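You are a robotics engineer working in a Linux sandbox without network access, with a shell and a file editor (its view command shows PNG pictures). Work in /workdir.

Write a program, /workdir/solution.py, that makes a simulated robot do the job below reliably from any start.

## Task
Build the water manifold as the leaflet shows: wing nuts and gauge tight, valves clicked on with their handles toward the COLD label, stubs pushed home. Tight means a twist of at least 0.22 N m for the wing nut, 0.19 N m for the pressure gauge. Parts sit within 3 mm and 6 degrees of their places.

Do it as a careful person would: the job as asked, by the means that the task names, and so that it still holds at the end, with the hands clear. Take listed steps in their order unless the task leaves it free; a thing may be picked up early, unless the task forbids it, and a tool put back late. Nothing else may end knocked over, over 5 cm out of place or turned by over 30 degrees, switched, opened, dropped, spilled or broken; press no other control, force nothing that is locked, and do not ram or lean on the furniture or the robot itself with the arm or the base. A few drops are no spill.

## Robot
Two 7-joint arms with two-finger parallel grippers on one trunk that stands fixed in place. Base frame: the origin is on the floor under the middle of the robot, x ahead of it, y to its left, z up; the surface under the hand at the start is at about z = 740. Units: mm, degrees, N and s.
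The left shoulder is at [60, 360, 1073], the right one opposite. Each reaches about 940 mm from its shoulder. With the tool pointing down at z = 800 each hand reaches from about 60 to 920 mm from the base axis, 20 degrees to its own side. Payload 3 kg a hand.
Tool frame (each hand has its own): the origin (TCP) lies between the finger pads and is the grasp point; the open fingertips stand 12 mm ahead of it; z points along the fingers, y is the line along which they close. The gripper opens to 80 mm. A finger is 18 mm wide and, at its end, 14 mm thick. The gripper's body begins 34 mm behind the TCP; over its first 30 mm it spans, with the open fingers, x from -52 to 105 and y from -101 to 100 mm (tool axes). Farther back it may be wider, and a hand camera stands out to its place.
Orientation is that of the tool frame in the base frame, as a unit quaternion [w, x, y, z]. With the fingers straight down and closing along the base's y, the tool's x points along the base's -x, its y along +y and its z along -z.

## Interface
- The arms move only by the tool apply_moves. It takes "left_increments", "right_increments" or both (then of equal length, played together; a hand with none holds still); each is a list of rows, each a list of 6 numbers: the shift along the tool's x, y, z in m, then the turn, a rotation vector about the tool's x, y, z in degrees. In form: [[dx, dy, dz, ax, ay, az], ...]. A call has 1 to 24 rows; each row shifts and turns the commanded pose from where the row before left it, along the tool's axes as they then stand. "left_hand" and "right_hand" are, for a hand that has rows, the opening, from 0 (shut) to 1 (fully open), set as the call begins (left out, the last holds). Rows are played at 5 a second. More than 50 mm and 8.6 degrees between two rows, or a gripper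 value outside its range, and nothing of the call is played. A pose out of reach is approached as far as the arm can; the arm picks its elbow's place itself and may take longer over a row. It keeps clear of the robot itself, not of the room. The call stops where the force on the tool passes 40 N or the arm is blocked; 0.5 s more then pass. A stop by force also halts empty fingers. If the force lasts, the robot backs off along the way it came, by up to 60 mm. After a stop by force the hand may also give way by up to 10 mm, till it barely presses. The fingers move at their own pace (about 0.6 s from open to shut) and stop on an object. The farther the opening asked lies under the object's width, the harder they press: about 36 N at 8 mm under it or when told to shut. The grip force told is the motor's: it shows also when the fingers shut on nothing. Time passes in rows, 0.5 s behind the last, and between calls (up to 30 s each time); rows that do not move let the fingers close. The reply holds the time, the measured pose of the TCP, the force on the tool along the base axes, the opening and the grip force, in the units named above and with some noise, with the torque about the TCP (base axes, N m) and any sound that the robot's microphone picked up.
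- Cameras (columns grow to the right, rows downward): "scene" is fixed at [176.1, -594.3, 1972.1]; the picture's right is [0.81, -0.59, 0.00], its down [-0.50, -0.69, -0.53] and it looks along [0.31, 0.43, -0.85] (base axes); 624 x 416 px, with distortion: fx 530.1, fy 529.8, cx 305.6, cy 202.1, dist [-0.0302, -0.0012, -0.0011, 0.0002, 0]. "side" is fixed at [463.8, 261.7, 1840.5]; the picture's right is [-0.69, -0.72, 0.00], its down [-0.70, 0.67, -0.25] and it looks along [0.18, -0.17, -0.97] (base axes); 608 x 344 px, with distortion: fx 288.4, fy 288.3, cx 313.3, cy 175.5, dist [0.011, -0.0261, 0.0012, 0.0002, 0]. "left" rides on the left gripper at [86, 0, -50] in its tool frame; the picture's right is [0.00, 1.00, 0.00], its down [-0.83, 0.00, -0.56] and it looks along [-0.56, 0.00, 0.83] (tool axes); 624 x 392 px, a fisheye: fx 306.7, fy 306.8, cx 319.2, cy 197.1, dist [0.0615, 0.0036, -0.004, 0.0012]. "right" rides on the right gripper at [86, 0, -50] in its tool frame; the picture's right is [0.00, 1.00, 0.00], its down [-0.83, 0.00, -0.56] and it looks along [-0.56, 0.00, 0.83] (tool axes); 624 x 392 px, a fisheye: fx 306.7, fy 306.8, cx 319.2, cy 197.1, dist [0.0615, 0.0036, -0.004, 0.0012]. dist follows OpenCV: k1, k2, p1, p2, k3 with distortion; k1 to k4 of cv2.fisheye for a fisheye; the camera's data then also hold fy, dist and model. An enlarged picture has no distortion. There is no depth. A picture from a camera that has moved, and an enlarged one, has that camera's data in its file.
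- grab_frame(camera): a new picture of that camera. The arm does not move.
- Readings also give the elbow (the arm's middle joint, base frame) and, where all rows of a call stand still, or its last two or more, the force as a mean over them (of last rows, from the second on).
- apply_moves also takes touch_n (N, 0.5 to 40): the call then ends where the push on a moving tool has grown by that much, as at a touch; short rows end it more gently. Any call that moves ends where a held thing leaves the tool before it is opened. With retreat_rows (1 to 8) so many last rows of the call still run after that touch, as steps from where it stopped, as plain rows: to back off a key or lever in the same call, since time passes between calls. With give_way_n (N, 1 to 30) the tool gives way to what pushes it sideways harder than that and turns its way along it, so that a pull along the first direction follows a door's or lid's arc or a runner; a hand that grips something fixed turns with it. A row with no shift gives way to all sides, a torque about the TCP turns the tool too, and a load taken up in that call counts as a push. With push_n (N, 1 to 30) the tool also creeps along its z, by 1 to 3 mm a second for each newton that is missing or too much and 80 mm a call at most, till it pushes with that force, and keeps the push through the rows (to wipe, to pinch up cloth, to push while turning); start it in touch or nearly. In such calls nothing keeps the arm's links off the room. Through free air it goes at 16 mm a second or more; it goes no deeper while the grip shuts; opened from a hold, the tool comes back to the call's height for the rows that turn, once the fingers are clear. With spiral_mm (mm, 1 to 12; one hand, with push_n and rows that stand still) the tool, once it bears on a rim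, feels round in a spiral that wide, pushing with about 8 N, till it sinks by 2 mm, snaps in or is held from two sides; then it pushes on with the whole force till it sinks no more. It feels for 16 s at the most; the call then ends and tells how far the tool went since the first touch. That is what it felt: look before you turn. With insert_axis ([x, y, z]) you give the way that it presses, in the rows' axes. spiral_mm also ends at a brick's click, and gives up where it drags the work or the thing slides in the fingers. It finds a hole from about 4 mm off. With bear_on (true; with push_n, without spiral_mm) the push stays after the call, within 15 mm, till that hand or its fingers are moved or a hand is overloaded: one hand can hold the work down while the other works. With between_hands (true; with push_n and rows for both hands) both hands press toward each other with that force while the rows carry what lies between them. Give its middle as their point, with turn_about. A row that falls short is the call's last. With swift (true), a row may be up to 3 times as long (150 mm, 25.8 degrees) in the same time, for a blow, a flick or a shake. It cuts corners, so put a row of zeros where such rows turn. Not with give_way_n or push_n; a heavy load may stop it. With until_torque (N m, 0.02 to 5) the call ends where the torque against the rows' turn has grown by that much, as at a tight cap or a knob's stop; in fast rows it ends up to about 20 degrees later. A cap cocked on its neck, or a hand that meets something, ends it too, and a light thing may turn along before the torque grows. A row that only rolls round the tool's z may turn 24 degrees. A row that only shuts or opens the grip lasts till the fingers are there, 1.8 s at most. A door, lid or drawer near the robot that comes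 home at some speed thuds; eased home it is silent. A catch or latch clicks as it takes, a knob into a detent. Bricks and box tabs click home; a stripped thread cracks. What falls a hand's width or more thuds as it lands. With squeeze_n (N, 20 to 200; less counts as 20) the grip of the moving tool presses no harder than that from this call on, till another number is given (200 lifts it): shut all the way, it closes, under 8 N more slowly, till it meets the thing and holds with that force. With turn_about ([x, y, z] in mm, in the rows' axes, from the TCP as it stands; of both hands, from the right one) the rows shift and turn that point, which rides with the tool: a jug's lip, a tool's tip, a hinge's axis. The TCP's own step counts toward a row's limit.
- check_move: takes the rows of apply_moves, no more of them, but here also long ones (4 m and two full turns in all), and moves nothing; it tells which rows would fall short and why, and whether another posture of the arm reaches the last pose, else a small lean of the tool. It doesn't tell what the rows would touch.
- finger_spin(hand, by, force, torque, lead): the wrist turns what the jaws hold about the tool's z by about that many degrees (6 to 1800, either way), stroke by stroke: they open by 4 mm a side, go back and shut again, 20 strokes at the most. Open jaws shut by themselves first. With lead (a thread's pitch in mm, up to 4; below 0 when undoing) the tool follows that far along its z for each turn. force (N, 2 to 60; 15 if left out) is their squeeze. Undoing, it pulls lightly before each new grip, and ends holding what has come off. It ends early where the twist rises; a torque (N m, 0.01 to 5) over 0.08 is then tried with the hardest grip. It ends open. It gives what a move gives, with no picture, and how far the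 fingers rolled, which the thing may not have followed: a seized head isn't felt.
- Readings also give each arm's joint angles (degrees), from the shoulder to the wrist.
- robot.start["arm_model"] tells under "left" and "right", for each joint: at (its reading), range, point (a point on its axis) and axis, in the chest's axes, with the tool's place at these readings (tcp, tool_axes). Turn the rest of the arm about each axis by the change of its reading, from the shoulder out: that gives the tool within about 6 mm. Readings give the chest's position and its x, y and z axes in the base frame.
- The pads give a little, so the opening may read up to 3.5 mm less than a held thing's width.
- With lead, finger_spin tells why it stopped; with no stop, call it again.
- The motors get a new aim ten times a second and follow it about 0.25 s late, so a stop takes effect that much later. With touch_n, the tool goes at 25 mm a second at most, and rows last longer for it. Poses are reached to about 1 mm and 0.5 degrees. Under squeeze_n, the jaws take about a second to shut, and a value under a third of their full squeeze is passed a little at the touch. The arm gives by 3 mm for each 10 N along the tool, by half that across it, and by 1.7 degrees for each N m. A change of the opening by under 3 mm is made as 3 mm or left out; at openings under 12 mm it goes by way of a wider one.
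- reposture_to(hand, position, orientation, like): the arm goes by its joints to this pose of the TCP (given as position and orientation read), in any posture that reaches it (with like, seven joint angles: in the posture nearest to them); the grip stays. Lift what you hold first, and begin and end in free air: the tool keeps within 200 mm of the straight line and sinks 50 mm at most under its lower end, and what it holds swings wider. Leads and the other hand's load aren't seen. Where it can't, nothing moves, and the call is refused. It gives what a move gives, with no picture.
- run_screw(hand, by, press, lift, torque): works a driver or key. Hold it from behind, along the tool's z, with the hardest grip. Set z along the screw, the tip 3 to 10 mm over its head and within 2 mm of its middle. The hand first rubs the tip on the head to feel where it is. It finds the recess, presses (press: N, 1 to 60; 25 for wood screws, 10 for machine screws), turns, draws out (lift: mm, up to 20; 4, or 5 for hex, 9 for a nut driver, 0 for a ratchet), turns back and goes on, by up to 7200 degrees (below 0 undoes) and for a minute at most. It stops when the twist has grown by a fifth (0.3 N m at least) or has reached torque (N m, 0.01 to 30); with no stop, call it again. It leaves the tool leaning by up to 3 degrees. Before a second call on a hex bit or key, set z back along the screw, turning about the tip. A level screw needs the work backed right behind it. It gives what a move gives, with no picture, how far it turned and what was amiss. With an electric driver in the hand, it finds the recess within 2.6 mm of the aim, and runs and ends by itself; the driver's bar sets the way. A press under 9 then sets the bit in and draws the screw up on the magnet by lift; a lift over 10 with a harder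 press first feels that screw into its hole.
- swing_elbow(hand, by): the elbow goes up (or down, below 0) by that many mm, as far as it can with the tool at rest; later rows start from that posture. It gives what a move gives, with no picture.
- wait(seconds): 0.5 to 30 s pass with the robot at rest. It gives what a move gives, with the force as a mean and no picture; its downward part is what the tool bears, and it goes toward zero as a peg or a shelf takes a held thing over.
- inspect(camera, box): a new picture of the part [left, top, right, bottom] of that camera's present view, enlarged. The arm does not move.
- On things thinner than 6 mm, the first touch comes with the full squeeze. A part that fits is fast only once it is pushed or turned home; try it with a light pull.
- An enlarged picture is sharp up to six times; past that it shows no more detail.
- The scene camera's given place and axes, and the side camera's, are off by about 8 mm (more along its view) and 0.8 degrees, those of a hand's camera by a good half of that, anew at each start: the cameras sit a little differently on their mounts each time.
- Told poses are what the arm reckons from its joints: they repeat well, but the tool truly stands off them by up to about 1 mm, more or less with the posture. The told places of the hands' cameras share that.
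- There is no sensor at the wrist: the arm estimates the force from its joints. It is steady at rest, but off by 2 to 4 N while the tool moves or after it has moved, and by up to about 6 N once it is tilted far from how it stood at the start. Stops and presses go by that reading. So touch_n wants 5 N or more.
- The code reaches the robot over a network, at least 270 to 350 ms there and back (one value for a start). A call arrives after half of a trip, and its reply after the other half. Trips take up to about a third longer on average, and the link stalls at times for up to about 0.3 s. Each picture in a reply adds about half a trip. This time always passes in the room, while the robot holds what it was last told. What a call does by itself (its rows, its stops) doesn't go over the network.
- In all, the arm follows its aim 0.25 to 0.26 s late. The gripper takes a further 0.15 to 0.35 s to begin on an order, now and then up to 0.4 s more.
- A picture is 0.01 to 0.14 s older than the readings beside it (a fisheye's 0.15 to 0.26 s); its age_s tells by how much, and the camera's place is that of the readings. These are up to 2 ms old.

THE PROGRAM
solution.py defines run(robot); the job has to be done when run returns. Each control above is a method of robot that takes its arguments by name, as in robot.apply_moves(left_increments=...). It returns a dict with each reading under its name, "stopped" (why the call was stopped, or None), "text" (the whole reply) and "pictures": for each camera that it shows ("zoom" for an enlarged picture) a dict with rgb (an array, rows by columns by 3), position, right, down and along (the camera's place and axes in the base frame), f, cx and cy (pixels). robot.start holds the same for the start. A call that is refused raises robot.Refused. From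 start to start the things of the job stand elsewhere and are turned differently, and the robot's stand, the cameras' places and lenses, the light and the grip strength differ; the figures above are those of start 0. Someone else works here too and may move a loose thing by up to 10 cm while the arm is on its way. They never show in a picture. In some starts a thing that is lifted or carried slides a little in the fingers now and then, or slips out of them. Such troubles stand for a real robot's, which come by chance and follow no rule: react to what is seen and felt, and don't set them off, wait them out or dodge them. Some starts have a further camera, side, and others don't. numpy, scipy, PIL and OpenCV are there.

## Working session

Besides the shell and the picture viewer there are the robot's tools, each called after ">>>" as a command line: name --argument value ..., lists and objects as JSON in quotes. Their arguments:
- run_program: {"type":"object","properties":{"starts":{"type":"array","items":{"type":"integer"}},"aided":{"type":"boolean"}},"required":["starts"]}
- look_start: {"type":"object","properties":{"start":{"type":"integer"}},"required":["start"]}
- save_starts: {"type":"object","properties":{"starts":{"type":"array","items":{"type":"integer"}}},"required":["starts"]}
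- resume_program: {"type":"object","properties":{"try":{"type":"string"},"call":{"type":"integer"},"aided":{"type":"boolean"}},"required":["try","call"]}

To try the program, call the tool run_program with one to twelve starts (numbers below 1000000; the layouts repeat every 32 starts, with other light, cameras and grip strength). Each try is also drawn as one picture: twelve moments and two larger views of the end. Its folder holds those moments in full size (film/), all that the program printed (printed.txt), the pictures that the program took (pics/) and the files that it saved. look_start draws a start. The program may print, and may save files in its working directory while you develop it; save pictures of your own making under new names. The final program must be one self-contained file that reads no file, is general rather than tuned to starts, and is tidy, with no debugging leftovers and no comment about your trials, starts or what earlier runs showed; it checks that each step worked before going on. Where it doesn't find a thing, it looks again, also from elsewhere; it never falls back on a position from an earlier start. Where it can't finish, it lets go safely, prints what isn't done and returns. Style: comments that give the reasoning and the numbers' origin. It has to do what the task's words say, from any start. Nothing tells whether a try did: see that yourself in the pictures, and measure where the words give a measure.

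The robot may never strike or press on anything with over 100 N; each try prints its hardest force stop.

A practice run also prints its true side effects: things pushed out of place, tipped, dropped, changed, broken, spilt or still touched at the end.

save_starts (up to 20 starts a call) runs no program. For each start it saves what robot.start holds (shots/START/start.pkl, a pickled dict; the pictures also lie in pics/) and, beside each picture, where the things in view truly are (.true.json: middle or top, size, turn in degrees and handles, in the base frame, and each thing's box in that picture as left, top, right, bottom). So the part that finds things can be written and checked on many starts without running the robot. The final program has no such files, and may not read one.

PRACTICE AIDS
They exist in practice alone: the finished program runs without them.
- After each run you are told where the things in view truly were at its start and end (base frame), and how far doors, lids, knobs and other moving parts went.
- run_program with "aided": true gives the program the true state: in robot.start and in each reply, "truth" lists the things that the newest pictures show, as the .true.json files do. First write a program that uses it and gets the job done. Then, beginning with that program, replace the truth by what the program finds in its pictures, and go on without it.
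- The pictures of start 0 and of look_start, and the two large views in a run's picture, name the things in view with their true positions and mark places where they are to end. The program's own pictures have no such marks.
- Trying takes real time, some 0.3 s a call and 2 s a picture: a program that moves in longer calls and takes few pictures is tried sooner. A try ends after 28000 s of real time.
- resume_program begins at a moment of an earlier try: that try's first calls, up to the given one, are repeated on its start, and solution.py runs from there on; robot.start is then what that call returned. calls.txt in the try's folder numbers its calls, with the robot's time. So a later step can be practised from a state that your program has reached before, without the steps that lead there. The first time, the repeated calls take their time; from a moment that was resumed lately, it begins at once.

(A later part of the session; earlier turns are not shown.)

```bash
cd /workdir && cat src/g_kin.py src/h_arm.py src/z_dev.py
```

```text
# ---------------------------------------------------------------------------------------------
# Reach
# ---------------------------------------------------------------------------------------------

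def roll_of(T):
    """The turn about the vertical that, with the least possible lean added, gives a tool's pose."""
    x, y = T[..., :3, 0], T[..., :3, 1]
    return np.degrees(np.arctan2(-x[..., 1] - y[..., 0], y[..., 1] - x[..., 0]))


def lean_of(T):
    return np.degrees(np.arccos(np.clip(-T[..., 2, 2], -1, 1)))


class Reach:
    """What one arm can reach with its elbow up. The measures are taken from the arm's model: two
    links, whose joints' axes are cranked against them, and a wrist behind and beside the TCP."""
    UPPER, FORE, CRANKS, BEHIND, BESIDE = 326.6, 392.8, np.radians([14.6, 12.1]), 207, 88

    def __init__(self, start, hand):
        model = start['arm_model'][hand]
        self.side = 1 if hand == 'left' else -1
        self.shoulder = start['chest position'] + np.array(model['point'][0]) @ start['chest axes']
        self.lo, self.hi = np.transpose(model['range'])
        self.middle = (self.lo[6] + self.hi[6]) / 2

    def stretch(self, tools, rise=0):
        """The least distance from the shoulder to the wrist, with the tool raised by rise mm."""
        gap, z = tools[..., :3, 3] + rise * UP - self.shoulder, tools[..., :3, 2]
        return np.hypot(norm(np.cross(gap, z)) - self.BESIDE, dot(gap, z) - self.BEHIND)

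    def spans(self, tools):
        """Whether the elbow has play both ways at these poses, and where the hand comes from above."""
        low, high = self.stretch(tools), self.stretch(tools, 110)
        return (np.minimum(low, high) > 245) & (low < 712) & (high < 715)

    def middle_roll(self, points):
        """The tool's roll at which the last joint is about in mid-range."""
        return heading(points - self.shoulder) + self.side * self.middle

    def winding(self, tools):
        """How far the tool is rolled from there."""
        return wrap(roll_of(tools) - self.middle_roll(tools[..., :3, 3]))

    def posture(self, tools):
        """The places of elbow and wrist, the wrist's bend and the last joint's angle. The wrist lies
        on that side of the tool from which the forearm comes; a few rounds settle which that is."""
        z = tools[..., :3, 2]
        crosswise = lambda v: v - dot(v, z)[..., None] * z
        root = tools[..., :3, 3] - self.BEHIND * z - self.shoulder
        out = unit(crosswise(root * [1, 1, 0]))
        corner = lambda a, b, d: np.arccos(np.clip((a * a + d * d - b * b) / (2 * a * d), -1, 1))
        for _ in range(5):
            wrist = root - self.BESIDE * out
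            d, level = norm(wrist), unit(wrist * [1, 1, 0])
            toward = lambda slope: np.sin(slope)[..., None] * level + np.cos(slope)[..., None] * UP
            slope = np.arccos(wrist[..., 2] / d)
            forearm = toward(slope + corner(self.FORE, self.UPPER, d) + self.CRANKS[1])
            out = unit(crosswise(forearm) + 0.15 * out)
        elbow = self.UPPER * toward(slope - corner(self.UPPER, self.FORE, d))
        bend = np.degrees(np.arctan2(dot(forearm, out), dot(forearm, z)))
        last = self.side * np.degrees(np.arctan2(-dot(out, tools[..., :3, 1]), -dot(out, tools[..., :3, 0])))
        rough = self.middle + self.side * self.winding(tools)
        # Where the tool leans out past the forearm, the wrist is bent the other way.
        miss = wrap(last - rough)
        return elbow + self.shoulder, wrist + self.shoulder, np.where(np.abs(miss) < 70, bend, -bend), rough + miss

    def headroom(self, tools, elbow, wrist, relief):
        """How far the wrist and the forearm, as a row of balls, stay above the things. The wrist's
        motor stands 80 mm to the inner side; the elbow that the arm picks may swing it by 25 degrees
        round the tool."""
        root = apply(tools, [0, 0, -self.BEHIND])
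        back, inward = unit(wrist - root), self.side * unit(np.cross(wrist - root, tools[..., :3, 2]))
        motors = [root + np.hypot(self.BESIDE, 80) * (np.cos(a) * back + np.sin(a) * inward)
                  for a in np.arctan2(80, self.BESIDE) + np.radians([0, -25, 25])]
        forearm = [start + share * (elbow - start)
                   for start, share in ((motors[0], 0.17), (motors[0], 0.33), (wrist, 0.5), (wrist, 0.7))]
        return relief.balls_above(np.stack([root, (root + wrist) / 2, wrist, *motors, *forearm], -2))

    def strain(self, tools, relief):
        """How awkward the tool poses are, endless where they cannot be had. The arm picks its own
        elbow, so the last joint keeps a reserve; with a straight wrist its angle is anyone's guess."""
        costs, near = np.full(tools.shape[:-2], np.inf), self.spans(tools)
        tools = tools[near]
        elbow, wrist, bend, last = self.posture(tools)
        reserve, stretch = np.minimum(last - self.lo[6], self.hi[6] - last), norm(wrist - self.shoulder)
        room = self.headroom(tools, elbow, wrist, relief)
        cost = (2 * ramp(reserve, 50, 20) ** 2 + 2 * ramp(bend, 25, 5) ** 2 + 2 * ramp(room, 25, 0) ** 2
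                + 3 * ramp(stretch, 660, 712) ** 2 + 3 * ramp(stretch, 340, 260) ** 2)
        # The trunk stands about the base's axis.
        able = (room > 3) & (norm(wrist[..., :2]) > 230) & (reserve > 20) & (bend > 5) & (stretch < 712)
        costs[near] = np.where(able, cost, np.inf)
        return costs


# ---------------------------------------------------------------------------------------------
# One arm, its gripper and its camera
# ---------------------------------------------------------------------------------------------

def finger_corners(opening):
    """Both fingers as boxes in the tool frame: the tip and the thicker root."""
    h = opening / 2
    return [corners * [1, side, 1] for side in (1, -1)
            for corners in (box(9, (h, h + 14), (-5, 12)), box(10.5, (h + 1, h + 26), (-34, -5)))]


def rolls(degrees, stride=22.5, sink=0):
    """Rows that turn the tool about its own z, while it goes on along it by sink mm."""
    n = int(np.ceil(abs(degrees) / stride))
    return [[0, 0, sink / n / 1000, 0, 0, degrees / n] for _ in range(n)]


class Arm:
    PARKED = [-10, -23, -18, 145, -8, 58, -23]      # the joints at the parking place, with the elbow up

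    def __init__(self, robot, name):
        self.robot, self.name = robot, name
        self.reach = Reach(robot.start, name)
        self.lens = robot.start['pictures'][name]
        self.mount, self.wood = np.eye(4), None     # its camera's true place, and how it sees the bench
        self.park = shift(420, 560 * self.reach.side, 1050) @ DOWN
        self.load = self.hold = None                # the thing it holds, and the tool's pose in that thing
        self.clicked = False
        self.read(robot.start)
        self.aim = self.T                           # the commanded pose, from which rows start

    def read(self, reply):
        own = lambda key: np.array(reply[f'{self.name}_{key}'], float)
        self.T = pose(Rot.from_quat(np.roll(own('orientation'), -1)).as_matrix(), own('position'))
        self.opening, self.twist, self.joints = own('opening'), own('ft_torque')[2], own('joint angles')
        self.stopped = reply['stopped'] or 'out of reach' in reply['text']
        self.clicked |= any(sound in reply['text'] for sound in ('click', 'snap'))

    def rows(self, path, stride=45, start=None):
        """Rows through the poses of path; a pose given twice makes a pause."""
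        rows, T = [], self.aim if start is None else start
        for goal in path:
            step = offset(T, goal)
            n = int(np.ceil(max(norm(step[:3]) / stride, np.degrees(norm(step[3:])) / 8.4, 1)))
            poses = nudge(T, np.arange(n + 1)[:, None] / n * step)
            local = offset(np.eye(4), inv(poses[:-1]) @ poses[1:])
            rows += np.c_[local[:, :3] / 1000, np.degrees(local[:, 3:])].tolist()
            T = goal
        return rows

    def play(self, rows, opening=None, **options):
        """Plays the rows; False if they were cut short."""
        if opening is not None:
            options[f'{self.name}_hand'] = float(np.clip(opening / 80, 0, 1))
        for i in range(0, len(rows), 24):
            self.read(self.robot.apply_moves(**{f'{self.name}_increments': rows[i:i + 24]}, **options))
            for row in np.array(rows[i:i + 24]):
                self.aim = self.aim @ nudge(np.eye(4), np.r_[1000 * row[:3], np.radians(row[3:])])
            if self.stopped or 'push_n' in options:
                self.aim = self.T
            if self.stopped:
                return False
        return True

    def move(self, *path, stride=45, **options):
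        return self.play(self.rows(path, stride), **options)

    def rest(self, rows=1, **options):
        return self.play([[0.0] * 6] * rows, **options)

    def descend(self, goal, gentle, touch=8, **options):
        """Lines up over goal and comes straight down to it, unless it touches something. The last
        gentle mm go at 10 mm/s, so that the late stop adds only a few newtons."""
        height = self.aim[2, 3] - goal[2, 3]
        over, near = shift(z=height) @ goal, shift(z=min(height, gentle)) @ goal
        rows = self.rows([self.aim] * ('opening' in options) + [over, near]) + self.rows([goal], 2, near)
        return self.play(rows, touch_n=touch, **options)

    def unwind(self):
        """At the parking place: undoes the sideways drift that the elbow gathers over many moves."""
        if np.abs(self.joints - self.PARKED).max() > 12:
            orientation = np.roll(Rot.from_matrix(self.park[:3, :3]).as_quat(), 1)
            with contextlib.suppress(self.robot.Refused):
                self.read(self.robot.reposture_to(hand=self.name, position=self.park[:3, 3].tolist(),
                                                  orientation=orientation.tolist(), like=self.PARKED))
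                self.aim = self.T

    def way(self, A, B):
        """The cost of travel between poses, about a third of the seconds that it takes."""
        roll = np.abs(self.reach.winding(B) - self.reach.winding(A))
        return norm(B[..., :3, 3] - A[..., :3, 3]) / 700 + roll / 130

    def line(self, A, B):
        """Poses from A to B. Roll and lean change evenly as seen from the shoulder, so that the
        joints stay between their values at the ends; the line bends only to keep off the shoulder."""
        ends = np.array([A, B])
        facing = lambda points: turn('z', self.reach.middle_roll(points))
        outward = lambda points: (points - self.reach.shoulder) * [1, 1, 0]
        own = inv(facing(ends[:, :3, 3])) @ ends
        values = np.c_[ends[:, :3, 3], offset(turn('z', roll_of(own)) @ DOWN, own)[:, 3:], roll_of(own)]
        nearest = min(480, *norm(outward(ends[:, :3, 3])))
        for n in range(1, 80):
            p, lean, roll = np.split(np.linspace(*values, n + 1), [3, 6], 1)
            p = p + unit(outward(p)) * np.maximum(nearest - norm(outward(p)), 0)[:, None]
            poses = pose(p=p) @ facing(p) @ nudge(turn('z', roll[:, 0]) @ DOWN, np.c_[0 * p, lean])
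            steps = offset(poses[:-1], poses[1:])
            if norm(steps[:, :3]).max() < 38 and np.degrees(norm(steps[:, 3:])).max() < 8.3:
                break
        return poses

    def picture(self, point=None, radius=1000):
        """An enlarged picture of a ball in the room, or else of all that the camera sees."""
        size = np.array(self.lens['rgb'].shape[1::-1])
        local = UP if point is None else apply(inv(self.T @ CAMERA), point)
        # In a fisheye, pixels go with angles. Below 52 px the enlargement shows nothing more.
        middle = unit(local[:2]) * np.radians(angle(local, UP)) * self.lens['f']
        half = np.clip(np.arctan(radius / norm(local)) * self.lens['f'], 52, size[1] / 2 - 2)
        middle = np.clip(middle + [self.lens['cx'], self.lens['cy']], half, size - half)
        frame = np.r_[middle - half, middle + half].astype(int).tolist()
        view = View(self.robot.inspect(camera=self.name, box=frame)['pictures']['zoom'], self)
        # The pose that comes with a picture is steadier than the readings.
        self.aim = view.tool
        return view


# ---- development logging (not part of the final program) ----
import pickle,re,time,traceback,os
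np.set_printoptions(precision=1,suppress=True,linewidth=200)
CAP_SETBACKS,CAP_T,RESUME=6,2400,None
KINDS={k.name:k for k in [BOARD,LEAFLET,RACK,STRAP,NUT,GAUGE,PEG_BOARD,STAND,*MANIFOLD.values(),*VALVE.values(),*STUB.values()]}
def six(A,B): return offset(A,B)*[1,1,1,57.3,57.3,57.3]
class Abort(Exception): pass
class Proxy:
    def __init__(s,r):
        s.r,s.start,s.Refused,s.n,s.t,s.rec,s.f=r,r.start,r.Refused,0,r.start['t'],[],open('log.txt','w');s.job=None;s.cpu=time.process_time()
    def log(s,*a): print(*a,file=s.f,flush=True)
    def __getattr__(s,name):
        def call(**k):
            cpu=time.process_time()-s.cpu;s.n+=1
            if s.t>CAP_T: raise Abort('time')
            r=getattr(s.r,name)(**k);s.t=r.get('t',s.t)
            if name=='inspect':
                s.log('#%d cpu %.1f pic %s %s'%(s.n,cpu,k['camera'],k['box']));s.rec.append((s.n,name,k,dump(s.job)))
            else:
                h=k.get('hand') or ('left' if 'left_increments' in k else 'right');rows=np.array(k.get(h+'_increments',[[0]*6]))
                odd=[p[:260] for p in r['text'].split('\n') if not re.match(r'(left|right)_|chest|t:|stops so far',p)]
                s.log(('#%d cpu %.1f t %.1f '+name*(name!='apply_moves')+'%s n%d d%.0f a%.0f')%(s.n,cpu,s.t,h[0],len(rows),1000*norm(rows[:,:3]).sum(),norm(rows[:,3:]).sum()),
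                      {a.replace(h+'_',''):np.round(b,2).tolist() for a,b in k.items() if 'incr' not in a and a!='hand'} or '','p',np.array(r[h+'_position']),'F',np.array(r[h+'_wrist_force']),'Mz %.2f o %.1f'%(r[h+'_ft_torque'][2],r[h+'_opening']),
                      'q',np.round(r[h+'_joint angles']).astype(int).tolist(),*odd)
                s.rec.append((s.n,name,k,{a:b for a,b in r.items() if a!='pictures'}))
            s.cpu=time.process_time();return r
        return call
def dump(J):
    th=J.scene.things;ix=lambda t:th.index(t) if t in th else None
    return dict(things=[(t.kind.name,t.T,t.give) for t in th],seats=[(ix(x.thing),x.fast) for x in sum(J.steps,[])],surveys=J.surveys,
                arms=[(a.mount,a.wood,a.aim,ix(a.load),a.hold,a.opening) for a in J.arms],bench=J.scene.bench and [c.cell_contents for c in J.scene.bench.__closure__ or []])
def restore(J,d):
    th=J.scene.things=[Thing(KINDS[n],T,g) for n,T,g in d['things']];J.surveys=d['surveys']
    for x,(i,fast) in zip(sum(J.steps,[]),d['seats']):
        x.fast=fast
        if i is not None: x.thing=th[i];J.scene.board.riders.append(th[i])
    for a,(a.mount,a.wood,a.aim,i,a.hold,a.opening) in zip(J.arms,d['arms']): a.load=None if i is None else th[i]
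    if d['bench']:
        into,size=d['bench']
        J.scene.bench=lambda x,y,margin=0:(np.abs(apply(into,np.stack(np.broadcast_arrays(x,y,0),-1))[...,:2])<np.array(size)/2-margin).all(-1)
def run(robot):
    global refined
    if 'arm_model' not in robot.start or not robot.start.get('pictures',{}).get('left'):
        st=pickle.load(open(f'/workdir/runs/{RESUME[0]}/start.pkl','rb'));robot.start={**st,**robot.start,'pictures':st['pictures']}
    pickle.dump(robot.start,open('start.pkl','wb'))
    R=Proxy(robot);J=R.job=Job(R);states={};quiet=[0];count=[0];brief=[]
    if RESUME and R.t>0: restore(J,pickle.load(open(f'/workdir/runs/{RESUME[0]}/rec.pkl','rb'))[1][RESUME[1]]);R.n=RESUME[1]
    plain=refined
    def refined(thing,views,others,reaches):
        T=thing.T;r=plain(thing,views,others,reaches)
        if not quiet[0]: R.log('      fit %s %s q %.2f e %.2f'%(thing.kind.name,reaches,r[0],edge_score(thing,views,others) if thing.kind is BOARD else 0),six(T@shift(*thing.shape.middle),thing.T@shift(*thing.shape.middle)))
        return r
    def name(a):
        if isinstance(a,Move): return '%s %s at %s lean %.0f/%.0f to %s %s cost %.1f'%(a.arm.name,a.thing.kind.name,a.thing.middle,lean_of(a.pick),lean_of(a.end@a.hold),a.end[:3,3],a.seat.name if a.seat else 'bench',a.cost)
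        return getattr(a,'name','')
    def trace(m):
        f=getattr(J,m)
        def g(*a,**k):
            if m=='advance': states[R.n]=dump(J)
            R.log('==',m,'@%d t %.0f'%(R.n,R.t),*[name(x) for x in a]);quiet[0]+=m=='survey'
            if m in('insert','set_down','drag','swivel','tighten','press','survey'): brief.append('%s@%.0f'%(m[:3],R.t))
            try: return f(*a,**k)
            except Setback as e:
                if not hasattr(e,'seen'):
                    e.seen=1;count[0]+=1;R.log('!! SETBACK',e);print('at call %d t %.0f'%(R.n,R.t),end=' ')
                    if count[0]>CAP_SETBACKS: raise Abort(str(e))
                raise
            finally:
                quiet[0]-=m=='survey'
                if m=='survey':
                    for t in J.scene.things: R.log('   ',t.kind.name,t.middle,'tilt %.0f'%angle(t.T[:3,2],UP))
                    R.log('    missing',[k.name for k in J.scene.missing()],'mounts',[six(np.eye(4),x.mount) for x in J.arms])
        setattr(J,m,g)
    for m in('advance','survey','pick','set_down','drag','swivel','insert','press','push','tighten','free_hand','see_loose','see_seated','see_load','line_up'):
        if hasattr(J,m): trace(m)
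    try: experiment(J,R) if 'experiment' in globals() else J.run()
    except Abort as e: print('ABORT',e)
    except Exception: traceback.print_exc(file=R.f);print(traceback.format_exc()[-600:])
    pickle.dump((R.rec,states),open('rec.pkl','wb'))
    print('end t %.0f calls %d setbacks %d done %d/17'%(R.t,R.n,count[0],sum(x.done for x in sum(J.steps,[]))))
```

```bash
cd /workdir && cat src/i_plan.py; cat tools/rec.py; cat /tmp/g.py
```

```text
# ---------------------------------------------------------------------------------------------
# Room to move. The hand comes to everything from straight above, so a map of heights is enough.
# ---------------------------------------------------------------------------------------------

def lattice(corners, spacing):
    """Points on the faces of a box."""
    low, high = corners.min(0), corners.max(0)
    axes = [np.linspace(a, b, int(np.ceil((b - a) / spacing)) + 1) for a, b in zip(low, high)]
    points = np.array(list(itertools.product(*axes)))
    return points[((points == low) | (points == high)).any(1)]


@functools.cache
def finger_points(opening):
    return np.vstack([lattice(corners, 5 if corners[:, 2].max() > 0 else 10)
                      for corners in finger_corners(opening)])


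# The gripper's body, its plug, its camera with the stalk, and the last link, as the pictures show them.
BODY = np.vstack([lattice(box(20, 102, (-64, -34)), 15), lattice(box(31, 102, (-100, -64)), 26),
                  lattice(box((-52, -30), 16, (-83, -48)), 20), lattice(box((80, 106), 14, (-78, -49)), 15),
                  lattice(box((30, 80), 10, (-100, -70)), 25), lathe((48, -112), (50, -150), sides=12)])
BODY_CORNERS = np.vstack([lattice(box(20, 102, (-34, -34)), 52), box(31, 102, (-100, -100))[::2],
                          [[106, 0, -49], [-52, 0, -48]]])


class Relief:
    """The height of things over the bench on a 2 mm grid."""
    STEP, LOW, SIZE = 2, np.array([150, -850]), np.array([600, 848])

    def __init__(self, things, under=None):
        heights = np.full(self.SIZE, TABLE, np.float32) if under is None else under.grown[0].copy()
        for thing in things:
            for hull in thing.shape.hulls:
                self._raise(heights, hull, thing.T)
        self.grown = {0: heights}

    def _raise(self, heights, hull, T):
        corners = apply(T, hull.points)
        (i, j), (k, m) = self.cells(corners.min(0)), self.cells(corners.max(0)) + 1
        x, y = np.meshgrid(np.arange(i, k), np.arange(j, m), indexing='ij')
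        planes = np.unique(hull.equations.round(4), axis=0) @ inv(T)
        # Along each vertical, the piece lies under all its upper faces and over all its lower ones.
        room = -(np.stack([x, y], -1) * self.STEP + self.LOW) @ planes[:, :2].T - planes[:, 3] + 0.3
        bound = room / np.where(np.abs(planes[:, 2]) < 1e-4, 1e-4, planes[:, 2])
        upper = planes[:, 2] > -1e-4
        top, bottom = bound[..., upper].min(-1), bound[..., ~upper].max(-1)
        heights[i:k, j:m] = np.maximum(heights[i:k, j:m], np.where(top >= bottom, top, 0))

    def cells(self, points):
        return np.clip((points[..., :2] - self.LOW) / self.STEP, 0, self.SIZE - 1).round().astype(int)

    def height(self, points, margin):
        """The greatest height within margin mm of the points."""
        if margin not in self.grown:
            shape = cv2.MORPH_ELLIPSE if margin < 20 else cv2.MORPH_RECT
            disc = cv2.getStructuringElement(shape, (2 * margin // self.STEP + 1,) * 2)
            self.grown[margin] = cv2.dilate(self.grown[0], disc)
        cells = self.cells(points)
        return self.grown[margin][cells[..., 0], cells[..., 1]]

    def above(self, points, margin):
        """By how much the lowest of each set of points clears it."""
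        return (points[..., 2] - self.height(points, margin)).min(-1)

    def balls_above(self, middles):
        """The same for balls as thick as the arm's links, 55 mm in radius."""
        cells = self.cells(middles) // 4
        return (middles[..., 2] - self._ball_floor[cells[..., 0], cells[..., 1]]).min(-1)

    def _ball_floor(self):
        squares = 55 ** 2 - np.add.outer(*[(4 * self.STEP * np.arange(-6, 7)) ** 2] * 2)
        coarse = cv2.dilate(self.grown[0], np.ones((7, 7)))[2::4, 2::4]
        return grey_dilation(coarse, footprint=squares > 0, structure=np.sqrt(np.abs(squares)))


# ---------------------------------------------------------------------------------------------
# Choosing how to hold a thing, and where to take it
# ---------------------------------------------------------------------------------------------

MOST_LEAN = 58  # beyond this the gripper's body meets the bench
HOME = shift(600, 0, TABLE)


class Holds:
    """Ways to hold one thing: the tool's poses in the room and in the thing's frame, the widths
    between the fingers, how far they open for it, and the costs."""

    def __init__(self, picks, tools, widths, openings, costs):
        self.picks, self.tools, self.widths, self.openings, self.costs = picks, tools, widths, openings, costs

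    def __getitem__(self, index):
        return Holds(*(values[index] for values in vars(self).values()))

    def __len__(self):
        return len(self.costs)

    def charged(self, costs):
        """With these costs added, the cheapest first, and without the impossible ones."""
        costs = self.costs + costs
        order = np.argsort(costs, kind='stable')[:np.isfinite(costs).sum()]
        return Holds(self.picks, self.tools, self.widths, self.openings, costs)[order]

    def unique(self):
        """Of the picks that leave the thing alike in the hand, the cheapest."""
        keys = (self.tools[:, :3] * [20, 20, 20, 0.5] + 0.3).round().reshape(-1, 12) + 0
        return self[np.sort(np.unique(keys, axis=0, return_index=True)[1])]

    def fitting(self, kind, T, lean, slip=0):
        """Those with which the thing can be put down at T, were it alone on the bench. A push may
        make the pads slip, so the fingers can ask for some room below."""
        leans = lean_of(T @ self.tools)
        holds = self.charged(np.where(leans < lean, (leans / 35) ** 2, np.inf))
        return holds.charged(crowding(shift(z=-slip) @ T @ holds.tools, holds.openings, Relief([Thing(kind, T)])))


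def finger_room(tools, openings, relief, margin=2):
    room = np.zeros(len(tools))
    for opening in np.unique(openings):
        chosen = np.broadcast_to(openings == opening, room.shape)
        room[chosen] = relief.above(apply(tools[chosen], finger_points(opening)), margin)
    return room


def crowding(tools, openings, relief):
    """The cost of poses for the lack of room about them; endless where the hand would touch."""
    body = apply(tools, BODY)
    fits = (finger_room(tools, openings, relief) > 0.9) & (relief.above(body, 6) > 3)
    return np.where(fits, 2 * ramp(relief.above(body, 16), 20, 0), np.inf)


def holds_on(thing, around, slews=(0,)):
    """The holds that a thing offers where it lies, among the things of the relief around, with the
    fingers askew by these angles."""
    kind, relief = thing.kind, Relief([thing], around)
    picks, lies, values = [np.zeros((0, 4, 4))], [np.zeros((0, 4, 4))], []
    for pinch, slew in itertools.product(kind.pinches, slews):
        frame = thing.T @ pinch.frame
        upright = abs(frame[2, 2]) > 0.97
        swings = shift(*frame[:3, 3]) @ turn('z', [slew / 2, slew]) @ shift(*-frame[:3, 3])
        if slew and (not pinch.aligns or upright and pinch.sides is ROUND
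                     or around.above(apply(swings @ thing.T, thing.shape.skin[:200]), 0).min() < -4):
            continue
        if pinch.sides is ROUND and not upright:
            frame = frame @ turn('z', heading(frame[2, :3]))        # so that one way to close is level
        frames = swings[1] @ frame @ turn('z', pinch.sides)
        poses = (frames[np.abs(frames[:, 2, 1]) < 0.45, None] @ turn('y', range(0, 360, 5))).reshape(-1, 4, 4)
        poses = poses[lean_of(poses) < MOST_LEAN]
        # Askew, the 18 mm wide fingers have to open further.
        opening = min((pinch.opening + 18 * abs(np.sin(np.radians(slew)))) / np.cos(np.radians(slew)), 80)
        picks.append(poses)
        lies.append(np.broadcast_to(swings[1] @ thing.T, poses.shape))
        values += [(pinch.width, opening, pinch.cost + abs(slew) / 25)] * len(poses)
    picks, lies, (widths, openings, costs) = np.vstack(picks), np.vstack(lies), np.reshape(values, (-1, 3)).T
    # To clear what lies below, the hand may stay higher as long as the pads still cover the pinch.
    lift = np.maximum(2 - finger_room(picks, openings, relief), 0)
    covered = (lift * np.abs(picks[:, 2, 0]) < 6.5) & (lift * -picks[:, 2, 2] < 9)
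    picks = shift(z=lift) @ picks
    holds = Holds(picks, inv(lies) @ picks, widths, openings, costs + lift / 6)[covered]
    holds = holds.charged(crowding(holds.picks, holds.openings, relief) + (lean_of(holds.picks) / 40) ** 2
                          + (finger_room(holds.picks, holds.openings, around, 6) < 0) + 8 * np.abs(holds.picks[:, 2, 1]))
    # A thing counts as turned in any way in which it looks the same; a round one with its y across the jaws.
    if kind.round:
        holds.tools = turn('z', 90 - heading(holds.tools[:, :3, 1])) @ holds.tools
    twins = turn('z', [0, 180]) if kind.round else kind.twins
    k, twin = np.indices((len(holds), len(twins))).reshape(2, -1)
    holds = holds[k]
    holds.tools = twins[twin] @ holds.tools
    return holds


def rough_holds(thing, around):
    """Holds that will do to draw a thing along: the open fingers shut on whatever they get of it,
    or, less surely, the shut ones lean and bear on its middle with an edge."""
    leaning = lambda lean, x, z: shift(*thing.middle) @ turn('z', ROUND) @ turn('y', lean) @ DOWN @ shift(x, 0, z)
    wide = np.vstack([leaning(lean, x, 0) for lean in range(-45, 46, 5) for x in (0, -7, 7, -14, 14)])
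    wide = shift(z=2.5 - finger_room(wide, 70, around)) @ wide
    caught = (np.abs(apply(inv(wide) @ thing.T, thing.shape.skin[:200])) < [7, 35, 9]).all(2).sum(1)
    costs = np.where(caught > 4, 4 - 4 * caught / (caught.max() + 1), np.inf)
    shut = np.vstack([leaning(lean, 9 * np.sign(lean), -12) for lean in (25, -25, 12, -12, 40, -40)])
    shut = shift(z=-finger_room(shut, 0, Relief([thing]), 0)) @ shut
    costs = np.r_[costs + crowding(wide, 70, Relief([thing], around)),
                  6 + np.abs(lean_of(shut) - 25) / 10 + crowding(shift(z=2) @ shut, 0, around)]
    picks, openings = np.vstack([wide, shut]), np.repeat([70, 0], [len(wide), len(shut)])
    return Holds(picks, inv(thing.T) @ picks, openings, openings, costs).charged(0)


@functools.cache
def bare_holds(kind, rest):
    return holds_on(Thing(kind, HOME @ kind.rests[rest]), Relief([])).unique()


class Move:
    """One arm takes a thing at the pose pick, and brings it to end: into its seat, or else onto the bench."""

    def __init__(self, arm, thing, hold, end, seat, cost):
        self.arm, self.thing, self.end, self.seat, self.cost = arm, thing, end, seat, cost
        self.pick, self.hold, self.width, self.opening = hold.picks, hold.tools, hold.widths, hold.openings


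class Planner:
    """Plans for one thing, with all else staying as it is. Where no single move seats it, it is set
    down and taken anew; what each pose on the bench is worth is worked out backward from the seat."""
    PAIRS = 20000       # of a hold and a pose, the most that are weighed at a time
    # How often it is set down, and how far askew the fingers may come at first; the surest way first.
    WAYS = [(0, [0]), (1, [0]), (2, [0]), (1, [25, -25, 50, -50]), (2, [25, -25, 50, -50])]

    def __init__(self, scene, arms, thing, seat=None):
        self.scene, self.arms, self.thing, self.kind, self.seat = scene, arms, thing, thing.kind, seat
        self.around = Relief(scene.without(thing))
        self.goal = scene.board.T @ seat.place if seat else thing.T
        self.worth = functools.cache(self._worth)

    def plan(self, ways=WAYS, step=np.eye(4)):
        """The first move of the best plan, in the first of these ways that will do; if asked, for
        the thing after a step along the bench."""
        for stops, slews in ways:
            holds, moves = holds_on(Thing(self.kind, step @ self.thing.T), self.around, slews), []
            holds = holds.charged(self.scene.distrust(holds.picks))
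            for arm in self.arms:
                own = holds.charged(arm.reach.strain(holds.picks, self.around) + arm.way(arm.aim, holds.picks))
                for options in self.onward(arm, own.unique(), stops, self.kind.puts) if len(own) else []:
                    moves += self.best(arm, *options, None if stops else self.seat)
            if moves:
                return min(moves, key=lambda move: move.cost)

    def aside(self, arm):
        """A pose on the bench for the thing as it is held."""
        holds = Holds(arm.aim[None], arm.hold[None], *np.full((3, 1), arm.opening + PLAY))
        moves = [move for put in self.kind.puts
                 for move in self.best(arm, *self.onto_bench(arm, holds, put, self.places[1]), None)]
        return min(moves, key=lambda move: move.cost).end if moves else None

    def drag(self):
        """Where the thing cannot be taken as it lies: an arm, its pose and opening for drawing the
        thing along the bench, and a short step after which it can be taken."""
        thing, relief = self.thing, Relief([self.thing], self.around)
        rough = rough_holds(thing, self.around)
        rough = rough.charged(self.scene.distrust(rough.picks))
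        options = [(arm, rough.charged(arm.reach.strain(rough.picks, relief))[:60]) for arm in self.arms]
        outline = apply(thing.T, thing.shape.skin[:150])
        ways = sorted(apply(turn('z', range(0, 360, 20)), [1, 0, 0]), key=lambda way: way @ (thing.middle - HOME[:3, 3]))
        for length, way in itertools.product((60, 100, 30), ways):
            path, step = outline + np.linspace(10, length + 8, 12)[:, None, None] * way, shift(*length * way)
            if self.around.height(path, 2).max() > TABLE or not self.scene.bench(*path[-1].T[:2], 20).all():
                continue
            able = []
            for arm, holds in options:
                ends = [shift(*share * length * way + UP) @ holds.picks for share in (0.33, 0.67, 1)]
                holds = holds.charged(np.max([arm.reach.strain(tools, self.around)
                                              + crowding(tools, holds.openings, self.around) for tools in ends], 0))
                able += [(holds.costs[0], arm, holds[0])] if len(holds) else []
            if able and self.plan(step=step):
                _, arm, hold = min(able, key=lambda option: option[0])
                return arm, thing, hold.picks, hold.openings, step

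    def best(self, arm, holds, ends, costs, seat):
        """The best move among these pairs of a pose and a hold, in a list, after a closer look at the room."""
        costs = costs + holds.costs + arm.way(holds.picks, ends[:, None] @ holds.tools)
        e, k = np.unravel_index(np.argsort(costs, None)[:min(200, np.isfinite(costs).sum())], costs.shape)
        costs = costs[e, k] + crowding(ends[e] @ holds.tools[k], holds.openings[k], self.around)
        return [Move(arm, self.thing, holds[k[i]], ends[e[i]], seat, costs[i])
                for i in np.argsort(costs)[:1] if np.isfinite(costs[i])]

    def onward(self, arm, holds, stops, puts):
        """For each way in which the held thing can be put down next: the holds that allow it, the
        thing's poses there, and for each pair of these the cost from there to the end."""
        if not stops:
            return [self.into_seat(arm, holds)]
        return [self.onto_bench(arm, holds, put, self.worth(self.kind.righting(put)[0], stops - 1)) for put in puts]

    def into_seat(self, arm, holds):
        seat, ends = self.seat, self.goal @ turn('z', self.seat.turns)
        holds = holds.fitting(self.kind, self.goal, seat.lean, seat.slip)[:self.PAIRS // 4 // len(ends)]
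        tools = ends[:, None] @ holds.tools
        costs = arm.reach.strain(tools, self.around) + seat.blindness(self.scene.board, tools)
        able = np.isfinite(costs)
        tools, openings = tools[able], np.broadcast_to(holds.openings, able.shape)[able]
        # The camera has to see the place where the part goes in.
        mouth = apply(self.goal, [0, 0, seat.depth + 4])
        eyes = apply(shift(z=seat.depth + 10) @ tools, CAMERA[:3, 3])
        sight = mouth + np.linspace(0.25, 1, 20)[:, None] * (eyes[:, None] - mouth)
        costs[able] += (crowding(shift(z=-seat.slip) @ tools, openings, self.around)
                        + (finger_room(tools, openings, self.around, 6) < 0) + 2 * (self.around.above(sight, 6) < 0))
        return holds, ends, costs

    def onto_bench(self, arm, holds, put, worth):
        ends = self.places[0] @ HOME @ put
        # The farther a thing has to roll into its rest, the less sure is where it ends.
        worth = worth + 4 * norm(self.kind.righting(put)[1]) ** 0.5
        able = np.isfinite(worth)
        able[able] = self.around.height(apply(ends[able], self.kind.shape.skin[:80]), 30).max(1) <= TABLE
        holds = holds[:len(holds) * able.any()].fitting(self.kind, HOME @ put, MOST_LEAN)
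        holds = holds[:self.PAIRS // max(able.sum(), 1)]
        return holds, ends[able], worth[able, None] + self.effort(arm, ends[able, None] @ holds.tools)

    def effort(self, arm, tools):
        """The arm's strain, with a rough look at the room for its hand."""
        costs = arm.reach.strain(tools, self.around)
        able = np.isfinite(costs)
        costs[able] += np.where(self.around.above(apply(tools[able], BODY_CORNERS), 26) > 0, 0, np.inf)
        return costs

    def _worth(self, rest, stops):
        """For each of the places, the least cost of seating the thing from there."""
        places, detours = self.places
        worth = np.full(detours.shape, np.inf)
        for arm in self.arms:
            for holds, _, costs in self.onward(arm, bare_holds(self.kind, rest), stops, self.kind.rests):
                holds = holds.charged(costs.min(0, initial=np.inf))[:self.PAIRS // max(detours.size, 1)]
                if len(holds):
                    costs = holds.costs + self.effort(arm, places[:, :, None] @ holds.picks)
                    best = holds[costs.argmin(2).ravel()]
                    room = crowding(places.reshape(-1, 4, 4) @ best.picks, best.openings, self.around)
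                    worth = np.minimum(worth, costs.min(2) + room.reshape(worth.shape))
        if self.kind.round and abs(self.kind.rests[rest][2, 2]) > 0.99:
            worth[:] = worth.min(1, keepdims=True)
        return worth + detours

    def places(self):
        """Steps from HOME to bare places well apart from each other, in all turns; and what it costs
        to go by them."""
        points = np.array(list(itertools.product(range(380, 800, 15), range(-600, 601, 15), [TABLE])), float)
        points = points[self.scene.bench(*points.T[:2], 80) & (self.around.height(points, 50) <= TABLE)]
        # A roomy place is preferred, and one from which the thing has not had to be moved before.
        detour = ((norm((points - self.goal[:3, 3])[:, :2]) + norm((points - self.thing.middle)[:, :2])) / 500
                  + (self.around.height(points, 70) > TABLE)
                  + sum(2 * (norm((points - place)[:, :2]) < 40) for place in self.thing.places))
        spots, left = [], detour.copy()
        while len(spots) < 12 and np.isfinite(left).any():
            spots.append(left.argmin())
            left[norm(points - points[spots[-1]]) < 60 + 5 * len(spots)] = np.inf
        places = pose(p=points[spots])[:, None] @ turn('z', range(0, 360, 20)) @ inv(HOME)
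        return places, np.broadcast_to(detour[spots, None], places.shape[:2])
import sys;ARGS=sys.argv[1:];sys.argv=sys.argv[:1]
exec(open('/workdir/tools/fake.py').read())
_R={}
def rec(run):
    if run not in _R: _R[run]=pickle.load(open(f'/workdir/runs/{run}/rec.pkl','rb'))
    return _R[run]
def state(d):
    th=[Thing(KINDS[n],T,g) for n,T,g in d['things']];b=[t for t in th if t.kind is BOARD]
    for i,f in d['seats']:
        if i is not None: b[0].riders.append(th[i])
    return th
def shot(run,n):
    """view, things (as believed before), things (as believed at the next dump), index of the load"""
    R,S=rec(run);_,_,k,d=[r for r in R if r[0]==n][0];f=sorted(glob.glob(f'/workdir/runs/{run}/pics/*_zoom.png'),key=lambda f:int(f.split('/')[-1].split('_')[0]))[::-1][sum(r[1]=='inspect' and r[0]>n for r in R)][:-4]
    p=json.load(open(f+'.json'));p['rgb']=cv2.imread(f+'.png')[...,::-1].copy()
    a=A(k['camera']);m=d['arms'][k['camera']=='right'];a.mount,a.wood,_,a.load,a.hold,a.opening=m
    nxt=sorted([(r[0]-.5,r[3]) for r in R if r[1]=='inspect' and r[0]>n]+[(c,s) for c,s in S.items() if c>=n],key=lambda x:x[0])
    return View(p,a),state(d),state(nxt[0][1]) if nxt else None
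def pics(run,pat):
    """picture numbers whose following log lines match"""
    out=[];n=None;ctx=''
    for l in open(f'/workdir/runs/{run}/log.txt'):
        if l.startswith('==') and not l.startswith('== see_load'): ctx=l
        if l.startswith('#') and ' pic ' in l: n=int(l.split()[0][1:]);c=ctx
        elif n and l.startswith('      fit') and re.search(pat,c+l,re.S): out.append((n,c.split()[1],l.split('fit ')[1].split(' (')[0]));n=None
    return out
import re
def job_at(run,call):
    R=Fake(int(run.split('start')[1])%32,0);R.start=pickle.load(open(f'/workdir/runs/{run}/start.pkl','rb'));J=Job(R);d=rec(run)[1][call]
    th=J.scene.things=[Thing(KINDS[n],T,g) for n,T,g in d['things']];J.surveys=d['surveys']
    for x,(i,fast) in zip(sum(J.steps,[]),d['seats']):
        x.fast=fast
        if i is not None: x.thing=th[i];J.scene.board.riders.append(th[i])
    for a,(a.mount,a.wood,a.aim,i,a.hold,a.opening) in zip(J.arms,d['arms']): a.load=None if i is None else th[i]
    into,size=d['bench']
    J.scene.bench=lambda x,y,margin=0:(np.abs(apply(into,np.stack(np.broadcast_arrays(x,y,0),-1))[...,:2])<np.array(size)/2-margin).all(-1)
    return J
exec(open('/workdir/tools/rec.py').read())
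# valve yaw over time, from every picture in which a seated valve's handle shows
for run in ARGS:
    R,S=rec(run);L=open(f'/workdir/runs/{run}/log.txt').read()
    ev={int(m[2]):m[1][:3]+' '+m[3] for m in re.finditer(r'== (insert|swivel|press) @(\d+).*?((?:cold|hot) (?:valve|stub) \d)(?: cost.*)?\n',L)}
    first=min(ev);print(run)
    for r in R:
        n=r[0]
        if n in ev: print('  --',n,ev[n])
        if r[1]!='inspect' or n<first: continue
        v,th,nx=shot(run,n);th=nx or th;b=[t for t in th if t.kind is BOARD][0];out=[]
        for t in b.riders:
            if 'valve' in t.kind.name and v.shows(t.middle,-15):
                others=[o for o in th if o is not t]
                P=apply(t.T,t.shape.skin[np.isin(t.shape.colour,[RED,BLUE])][:60]);vis=in_sight(P,t,v,others).mean()
                if vis<.15: continue
                s,f=refined(t.copy(t.T,np.array([1,1,1.5,.02,.02,.15])),[v],others,(5,2));o=inv(b.T)@f.T
                out.append('%s%+d:%+.1f(q%.2f v%.1f)'%(t.kind.name[0],round(o[0,3]/25)*25,heading(o[:3,0]),s,vis))
        if out: print(n,*out)
```

```bash
cd /workdir && time python3 /tmp/g.py 033_start116 2>&1 | tail -70; cat tools/fake.py | head -60
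```

```text
033_start116
  -- 402 ins hot valve 1
412 r-50:-0.8(q0.53 v0.6)
  -- 443 ins cold valve 1
445 r-50:-0.1(q0.50 v0.5)
447 r-50:+0.1(q0.53 v0.2)
453 b-75:+0.8(q0.50 v0.5)
474 r-50:-2.6(q0.46 v0.2)
486 b-75:-2.9(q0.52 v0.5) r-50:-3.0(q0.53 v0.5)
  -- 506 ins hot valve 2
517 r+50:-0.5(q0.52 v0.6)
  -- 542 ins cold valve 2
544 b-75:-3.4(q0.45 v0.6) r-50:-5.2(q0.49 v0.6) r+50:+1.0(q0.13 v0.3)
546 b-75:-3.0(q0.46 v0.5) r-50:-5.8(q0.44 v0.5)
  -- 552 swi cold valve 2
552 b-75:+2.4(q0.47 v0.5) b-25:-6.5(q0.49 v0.6) r-50:-5.7(q0.56 v0.5)
556 b-75:+0.3(q0.55 v0.5) b-25:-1.4(q0.48 v0.5) r-50:+0.5(q0.49 v0.5) r+50:-0.8(q0.50 v0.3)
  -- 580 ins cold valve 3
582 b-75:+2.0(q0.45 v0.5) b-25:-3.1(q0.48 v0.6) r-50:-0.8(q0.52 v0.5) r+50:-2.7(q0.48 v0.6)
584 b-25:-3.0(q0.44 v0.6)
  -- 590 swi cold valve 3
590 b-25:-3.0(q0.47 v0.6) b+25:-4.4(q0.47 v0.6)
592 b-25:-8.1(q0.39 v0.6) r+50:-2.3(q0.62 v0.6)
595 b-25:-4.4(q0.49 v0.6) r+50:-2.8(q0.60 v0.1)
597 b-25:-6.7(q0.50 v0.6)
599 b-25:-6.5(q0.51 v0.6)
601 b-25:-6.7(q0.50 v0.6)
604 b-25:-3.4(q0.46 v0.6) b+25:-1.0(q0.53 v0.6) r+50:-2.5(q0.64 v0.4)
  -- 610 ins cold stub 1
612 b-75:-1.2(q0.50 v0.5) b-25:-2.6(q0.48 v0.5) b+25:-0.9(q0.46 v0.6) r-50:-3.5(q0.47 v0.5)
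614 b-75:+0.0(q0.55 v0.5) b-25:-2.5(q0.44 v0.5) r-50:-0.0(q0.47 v0.5)
648 b-75:-3.1(q0.55 v0.5) b-25:-2.4(q0.50 v0.5) r-50:-0.2(q0.48 v0.5)
  -- 652 ins hot stub 1
654 b-75:-6.4(q0.49 v0.4) b-25:-1.6(q0.42 v0.4) r-50:-4.0(q0.46 v0.5) r+50:+0.9(q0.53 v0.6)
656 r-50:-1.6(q0.57 v0.5)
670 b-75:-6.9(q0.47 v0.4) r-50:-4.3(q0.52 v0.5)
  -- 674 ins cold stub 2
676 b-75:-5.0(q0.45 v0.5) b-25:-4.6(q0.38 v0.5) b+25:+1.7(q0.42 v0.7) r-50:-1.8(q0.32 v0.2) r+50:-2.6(q0.49 v0.6)
678 b-75:-3.4(q0.62 v0.5) b-25:-3.0(q0.51 v0.5) b+25:-2.5(q0.48 v0.6)
  -- 693 pre cold stub 2
693 b-75:-4.1(q0.58 v0.5) b-25:-7.1(q0.54 v0.5) b+25:-2.7(q0.49 v0.6) r+50:-3.6(q0.50 v0.6)
695 b-75:-4.0(q0.56 v0.5) b-25:-6.9(q0.49 v0.5) b+25:-2.6(q0.51 v0.6) r+50:-3.9(q0.51 v0.6)
701 b-75:-4.1(q0.58 v0.5) b-25:-6.7(q0.51 v0.5) b+25:-3.0(q0.50 v0.6) r+50:-3.8(q0.51 v0.6)
  -- 705 ins hot stub 2
707 b-25:-10.7(q0.48 v0.4) r-50:-3.1(q0.56 v0.5) r+50:-1.0(q0.47 v0.5)
709 r+50:+2.3(q0.44 v0.5)
723 r-50:-3.8(q0.56 v0.5) r+50:-1.5(q0.49 v0.5)
736 b-75:-2.9(q0.32 v0.2) b-25:+8.3(q0.34 v0.4) b+25:+4.2(q0.39 v0.5) r-50:-1.8(q0.38 v0.5) r+50:+1.3(q0.47 v0.5)
743 b+25:-2.5(q0.43 v0.5) r+50:+1.4(q0.51 v0.6)
745 r+50:-2.3(q0.40 v0.5)
747 b-75:-5.0(q0.40 v0.5) b-25:-8.3(q0.31 v0.5) b+25:+2.1(q0.41 v0.6) r+50:-2.6(q0.46 v0.7)
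761 b-75:-2.4(q0.39 v0.3) b-25:-4.2(q0.35 v0.4) r-50:-0.4(q0.41 v0.5) r+50:+2.7(q0.46 v0.6)
771 r+50:+0.7(q0.47 v0.5)
773 b-75:-4.5(q0.41 v0.5) b-25:-7.7(q0.32 v0.5) b+25:+1.3(q0.44 v0.5) r+50:-1.1(q0.40 v0.5)
786 b-25:+2.3(q0.28 v0.2) b+25:+2.7(q0.24 v0.3) r-50:-1.4(q0.37 v0.3) r+50:-0.5(q0.45 v0.5)
796 r+50:+1.0(q0.43 v0.5)
798 b-75:-6.4(q0.44 v0.5) b-25:-5.6(q0.45 v0.5) b+25:+1.4(q0.47 v0.5) r-50:-2.1(q0.45 v0.5) r+50:-1.4(q0.42 v0.5)
# offline fake robot: kinematic, crude contact, ray-cast pictures.  env: TROUBLE=seed, SURVEY=1, VERB=1, STEPS=a:b
__name__='x';exec(open('/workdir/tools/chk.py').read())
import traceback
exec(open('/workdir/tools/dls.py').read())
RGB=np.array([[205,178,138],[175,135,35],[195,42,40],[36,80,172],[30,30,32],[142,141,138],[0,0,0],[105,100,92]],np.float32)
LIGHT=unit(np.array([.3,.2,1.]))
_pl={}
def planes_of(h):
    if id(h) not in _pl: _pl[id(h)]=(h,np.unique(h.equations.round(5),axis=0))
    return _pl[id(h)][1]
FH={}
def render(cam,f,cen,things,tool,opening,rng):
    N=624;u=(np.arange(N)[:,None]-cen)/f;D=(np.stack(np.broadcast_arrays(u[None,:,0],u[:,1:],1.),-1)@cam[:3,:3].T).astype(np.float32);o=cam[:3,3]
    Z=np.where(D[...,2]<0,(TABLE-o[2])/np.minimum(D[...,2],-1e-6),1e6).astype(np.float32);P=o+D*Z[...,None]
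    on=(P[...,0]>290)&(P[...,0]<1200)&(np.abs(P[...,1])<680)
    im=np.where(on[...,None],RGB[0]*(1+.02*np.sin(P[...,1:2]/3+np.sin(P[...,:1]/40))),np.float32([150,148,145])).astype(np.float32)
    items=[(t.T,h,c) for t in things for h,(_,c) in zip(t.shape.hulls,t.shape.pieces)]
    k=round(float(opening),1)
    if k not in FH: FH[k]=[ConvexHull(c) for c in finger_corners(k)]
    items+=[(tool,h,BLACK if i%2==0 else GREY) for i,h in enumerate(FH[k])]
    ci=inv(cam)
    for T,h,c in items:
        L=apply(ci@T,h.points)
        if L[:,2].max()<5: continue
        if L[:,2].min()<5: a,b=np.zeros(2,int),np.full(2,N)
        else:
            uv=f*L[:,:2]/L[:,2:]+cen;a=np.clip(uv.min(0),0,N).astype(int);b=np.clip(uv.max(0)+2,0,N).astype(int)
        if (b<=a).any(): continue
        pl=(planes_of(h)@inv(T));s=(slice(a[1],b[1]),slice(a[0],b[0]));d=D[s].reshape(-1,3)
        r=d@pl[:,:3].T.astype(np.float32);h0=(pl[:,:3]@o+pl[:,3]).astype(np.float32);r[np.abs(r)<1e-7]=1e-7;t=-h0/r
        en=np.where(r<0,t,-1);i=en.argmax(1);en=en[np.arange(len(i)),i];lv=np.where(r>0,t,1e7).min(1)
        hit=((en<lv)&(en>5)&(en<Z[s].ravel())).reshape(Z[s].shape)
        n=pl[i,:3].reshape(hit.shape+(3,))[hit];Z[s][hit]=en.reshape(hit.shape)[hit]
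        im[s][hit]=RGB[c]*(.62+.38*np.maximum(n@LIGHT,-.3))[:,None]
    im=cv2.GaussianBlur(im,(0,0),.9)+rng.normal(0,1.5,im.shape)
    return np.clip(im,0,255).astype(np.uint8)
class Fake:
    class Refused(Exception): pass
    def __init__(s,n,trouble):
        s.start=pickle.load(open(f'/workdir/shots/{n}/start.pkl','rb'));s.things=load(n)[0];s.rng=np.random.default_rng(n+100*trouble);s.trouble=trouble
        for t in s.things:
            if t.kind.pinches and t.info[0] is False and levelled(t) is not None and abs(levelled(t)[2,3]-t.T[2,3])<1.5 and norm(offset(levelled(t),t.T)[3:])<.1: t.T=levelled(t)
        s.board=[t for t in s.things if t.kind is BOARD][0];s.seats=[x for st in leaflet() for x in st];s.t=0;s.calls=0;s.pics=0;s.events=[];s.order=[]
        s.h={}
        for h in('left','right'):
            a=types.SimpleNamespace(chain=Chain(s.start,h),T=pose(Rot.from_quat(np.roll(s.start[h+'_orientation'],-1)).as_matrix(),s.start[h+'_position']),open=80.,ask=80.,load=None,G=None,twist=0.,fixed=None)
            a.C=a.T.copy();s.h[h]=a
        s.moved=0;s.drops=0;s.cpu=time.process_time()
    def ev(s,m):
        s.events.append(m)
        if VERB: print('   ! %.0f'%s.t,m)
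    def reply(s,stopped=None,text=''):
        r={'stopped':stopped,'text':text,'t':s.t}
        for h,a in s.h.items():
            T=nudge(a.T,np.r_[s.rng.normal(0,.2,3),s.rng.normal(0,.002,3)])
            r.update({h+'_position':T[:3,3],h+'_orientation':np.roll(Rot.from_matrix(T[:3,:3]).as_quat(),1),h+'_opening':a.open,h+'_wrist_force':np.zeros(3),h+'_ft_torque':np.r_[0,0,a.twist+s.rng.normal(0,.02)],h+'_joint angles':np.array(Arm.PARKED)})
        s.cpu=time.process_time();return r
    def tick(s): s.t+=time.process_time()-s.cpu+.35;s.calls+=1
    def seat_of(s,t): return next((x for x in s.seats if x.thing is t),None)
    def aligned(s,t,T):
real	0m12.121s
user	0m11.437s
sys	0m0.166s
```

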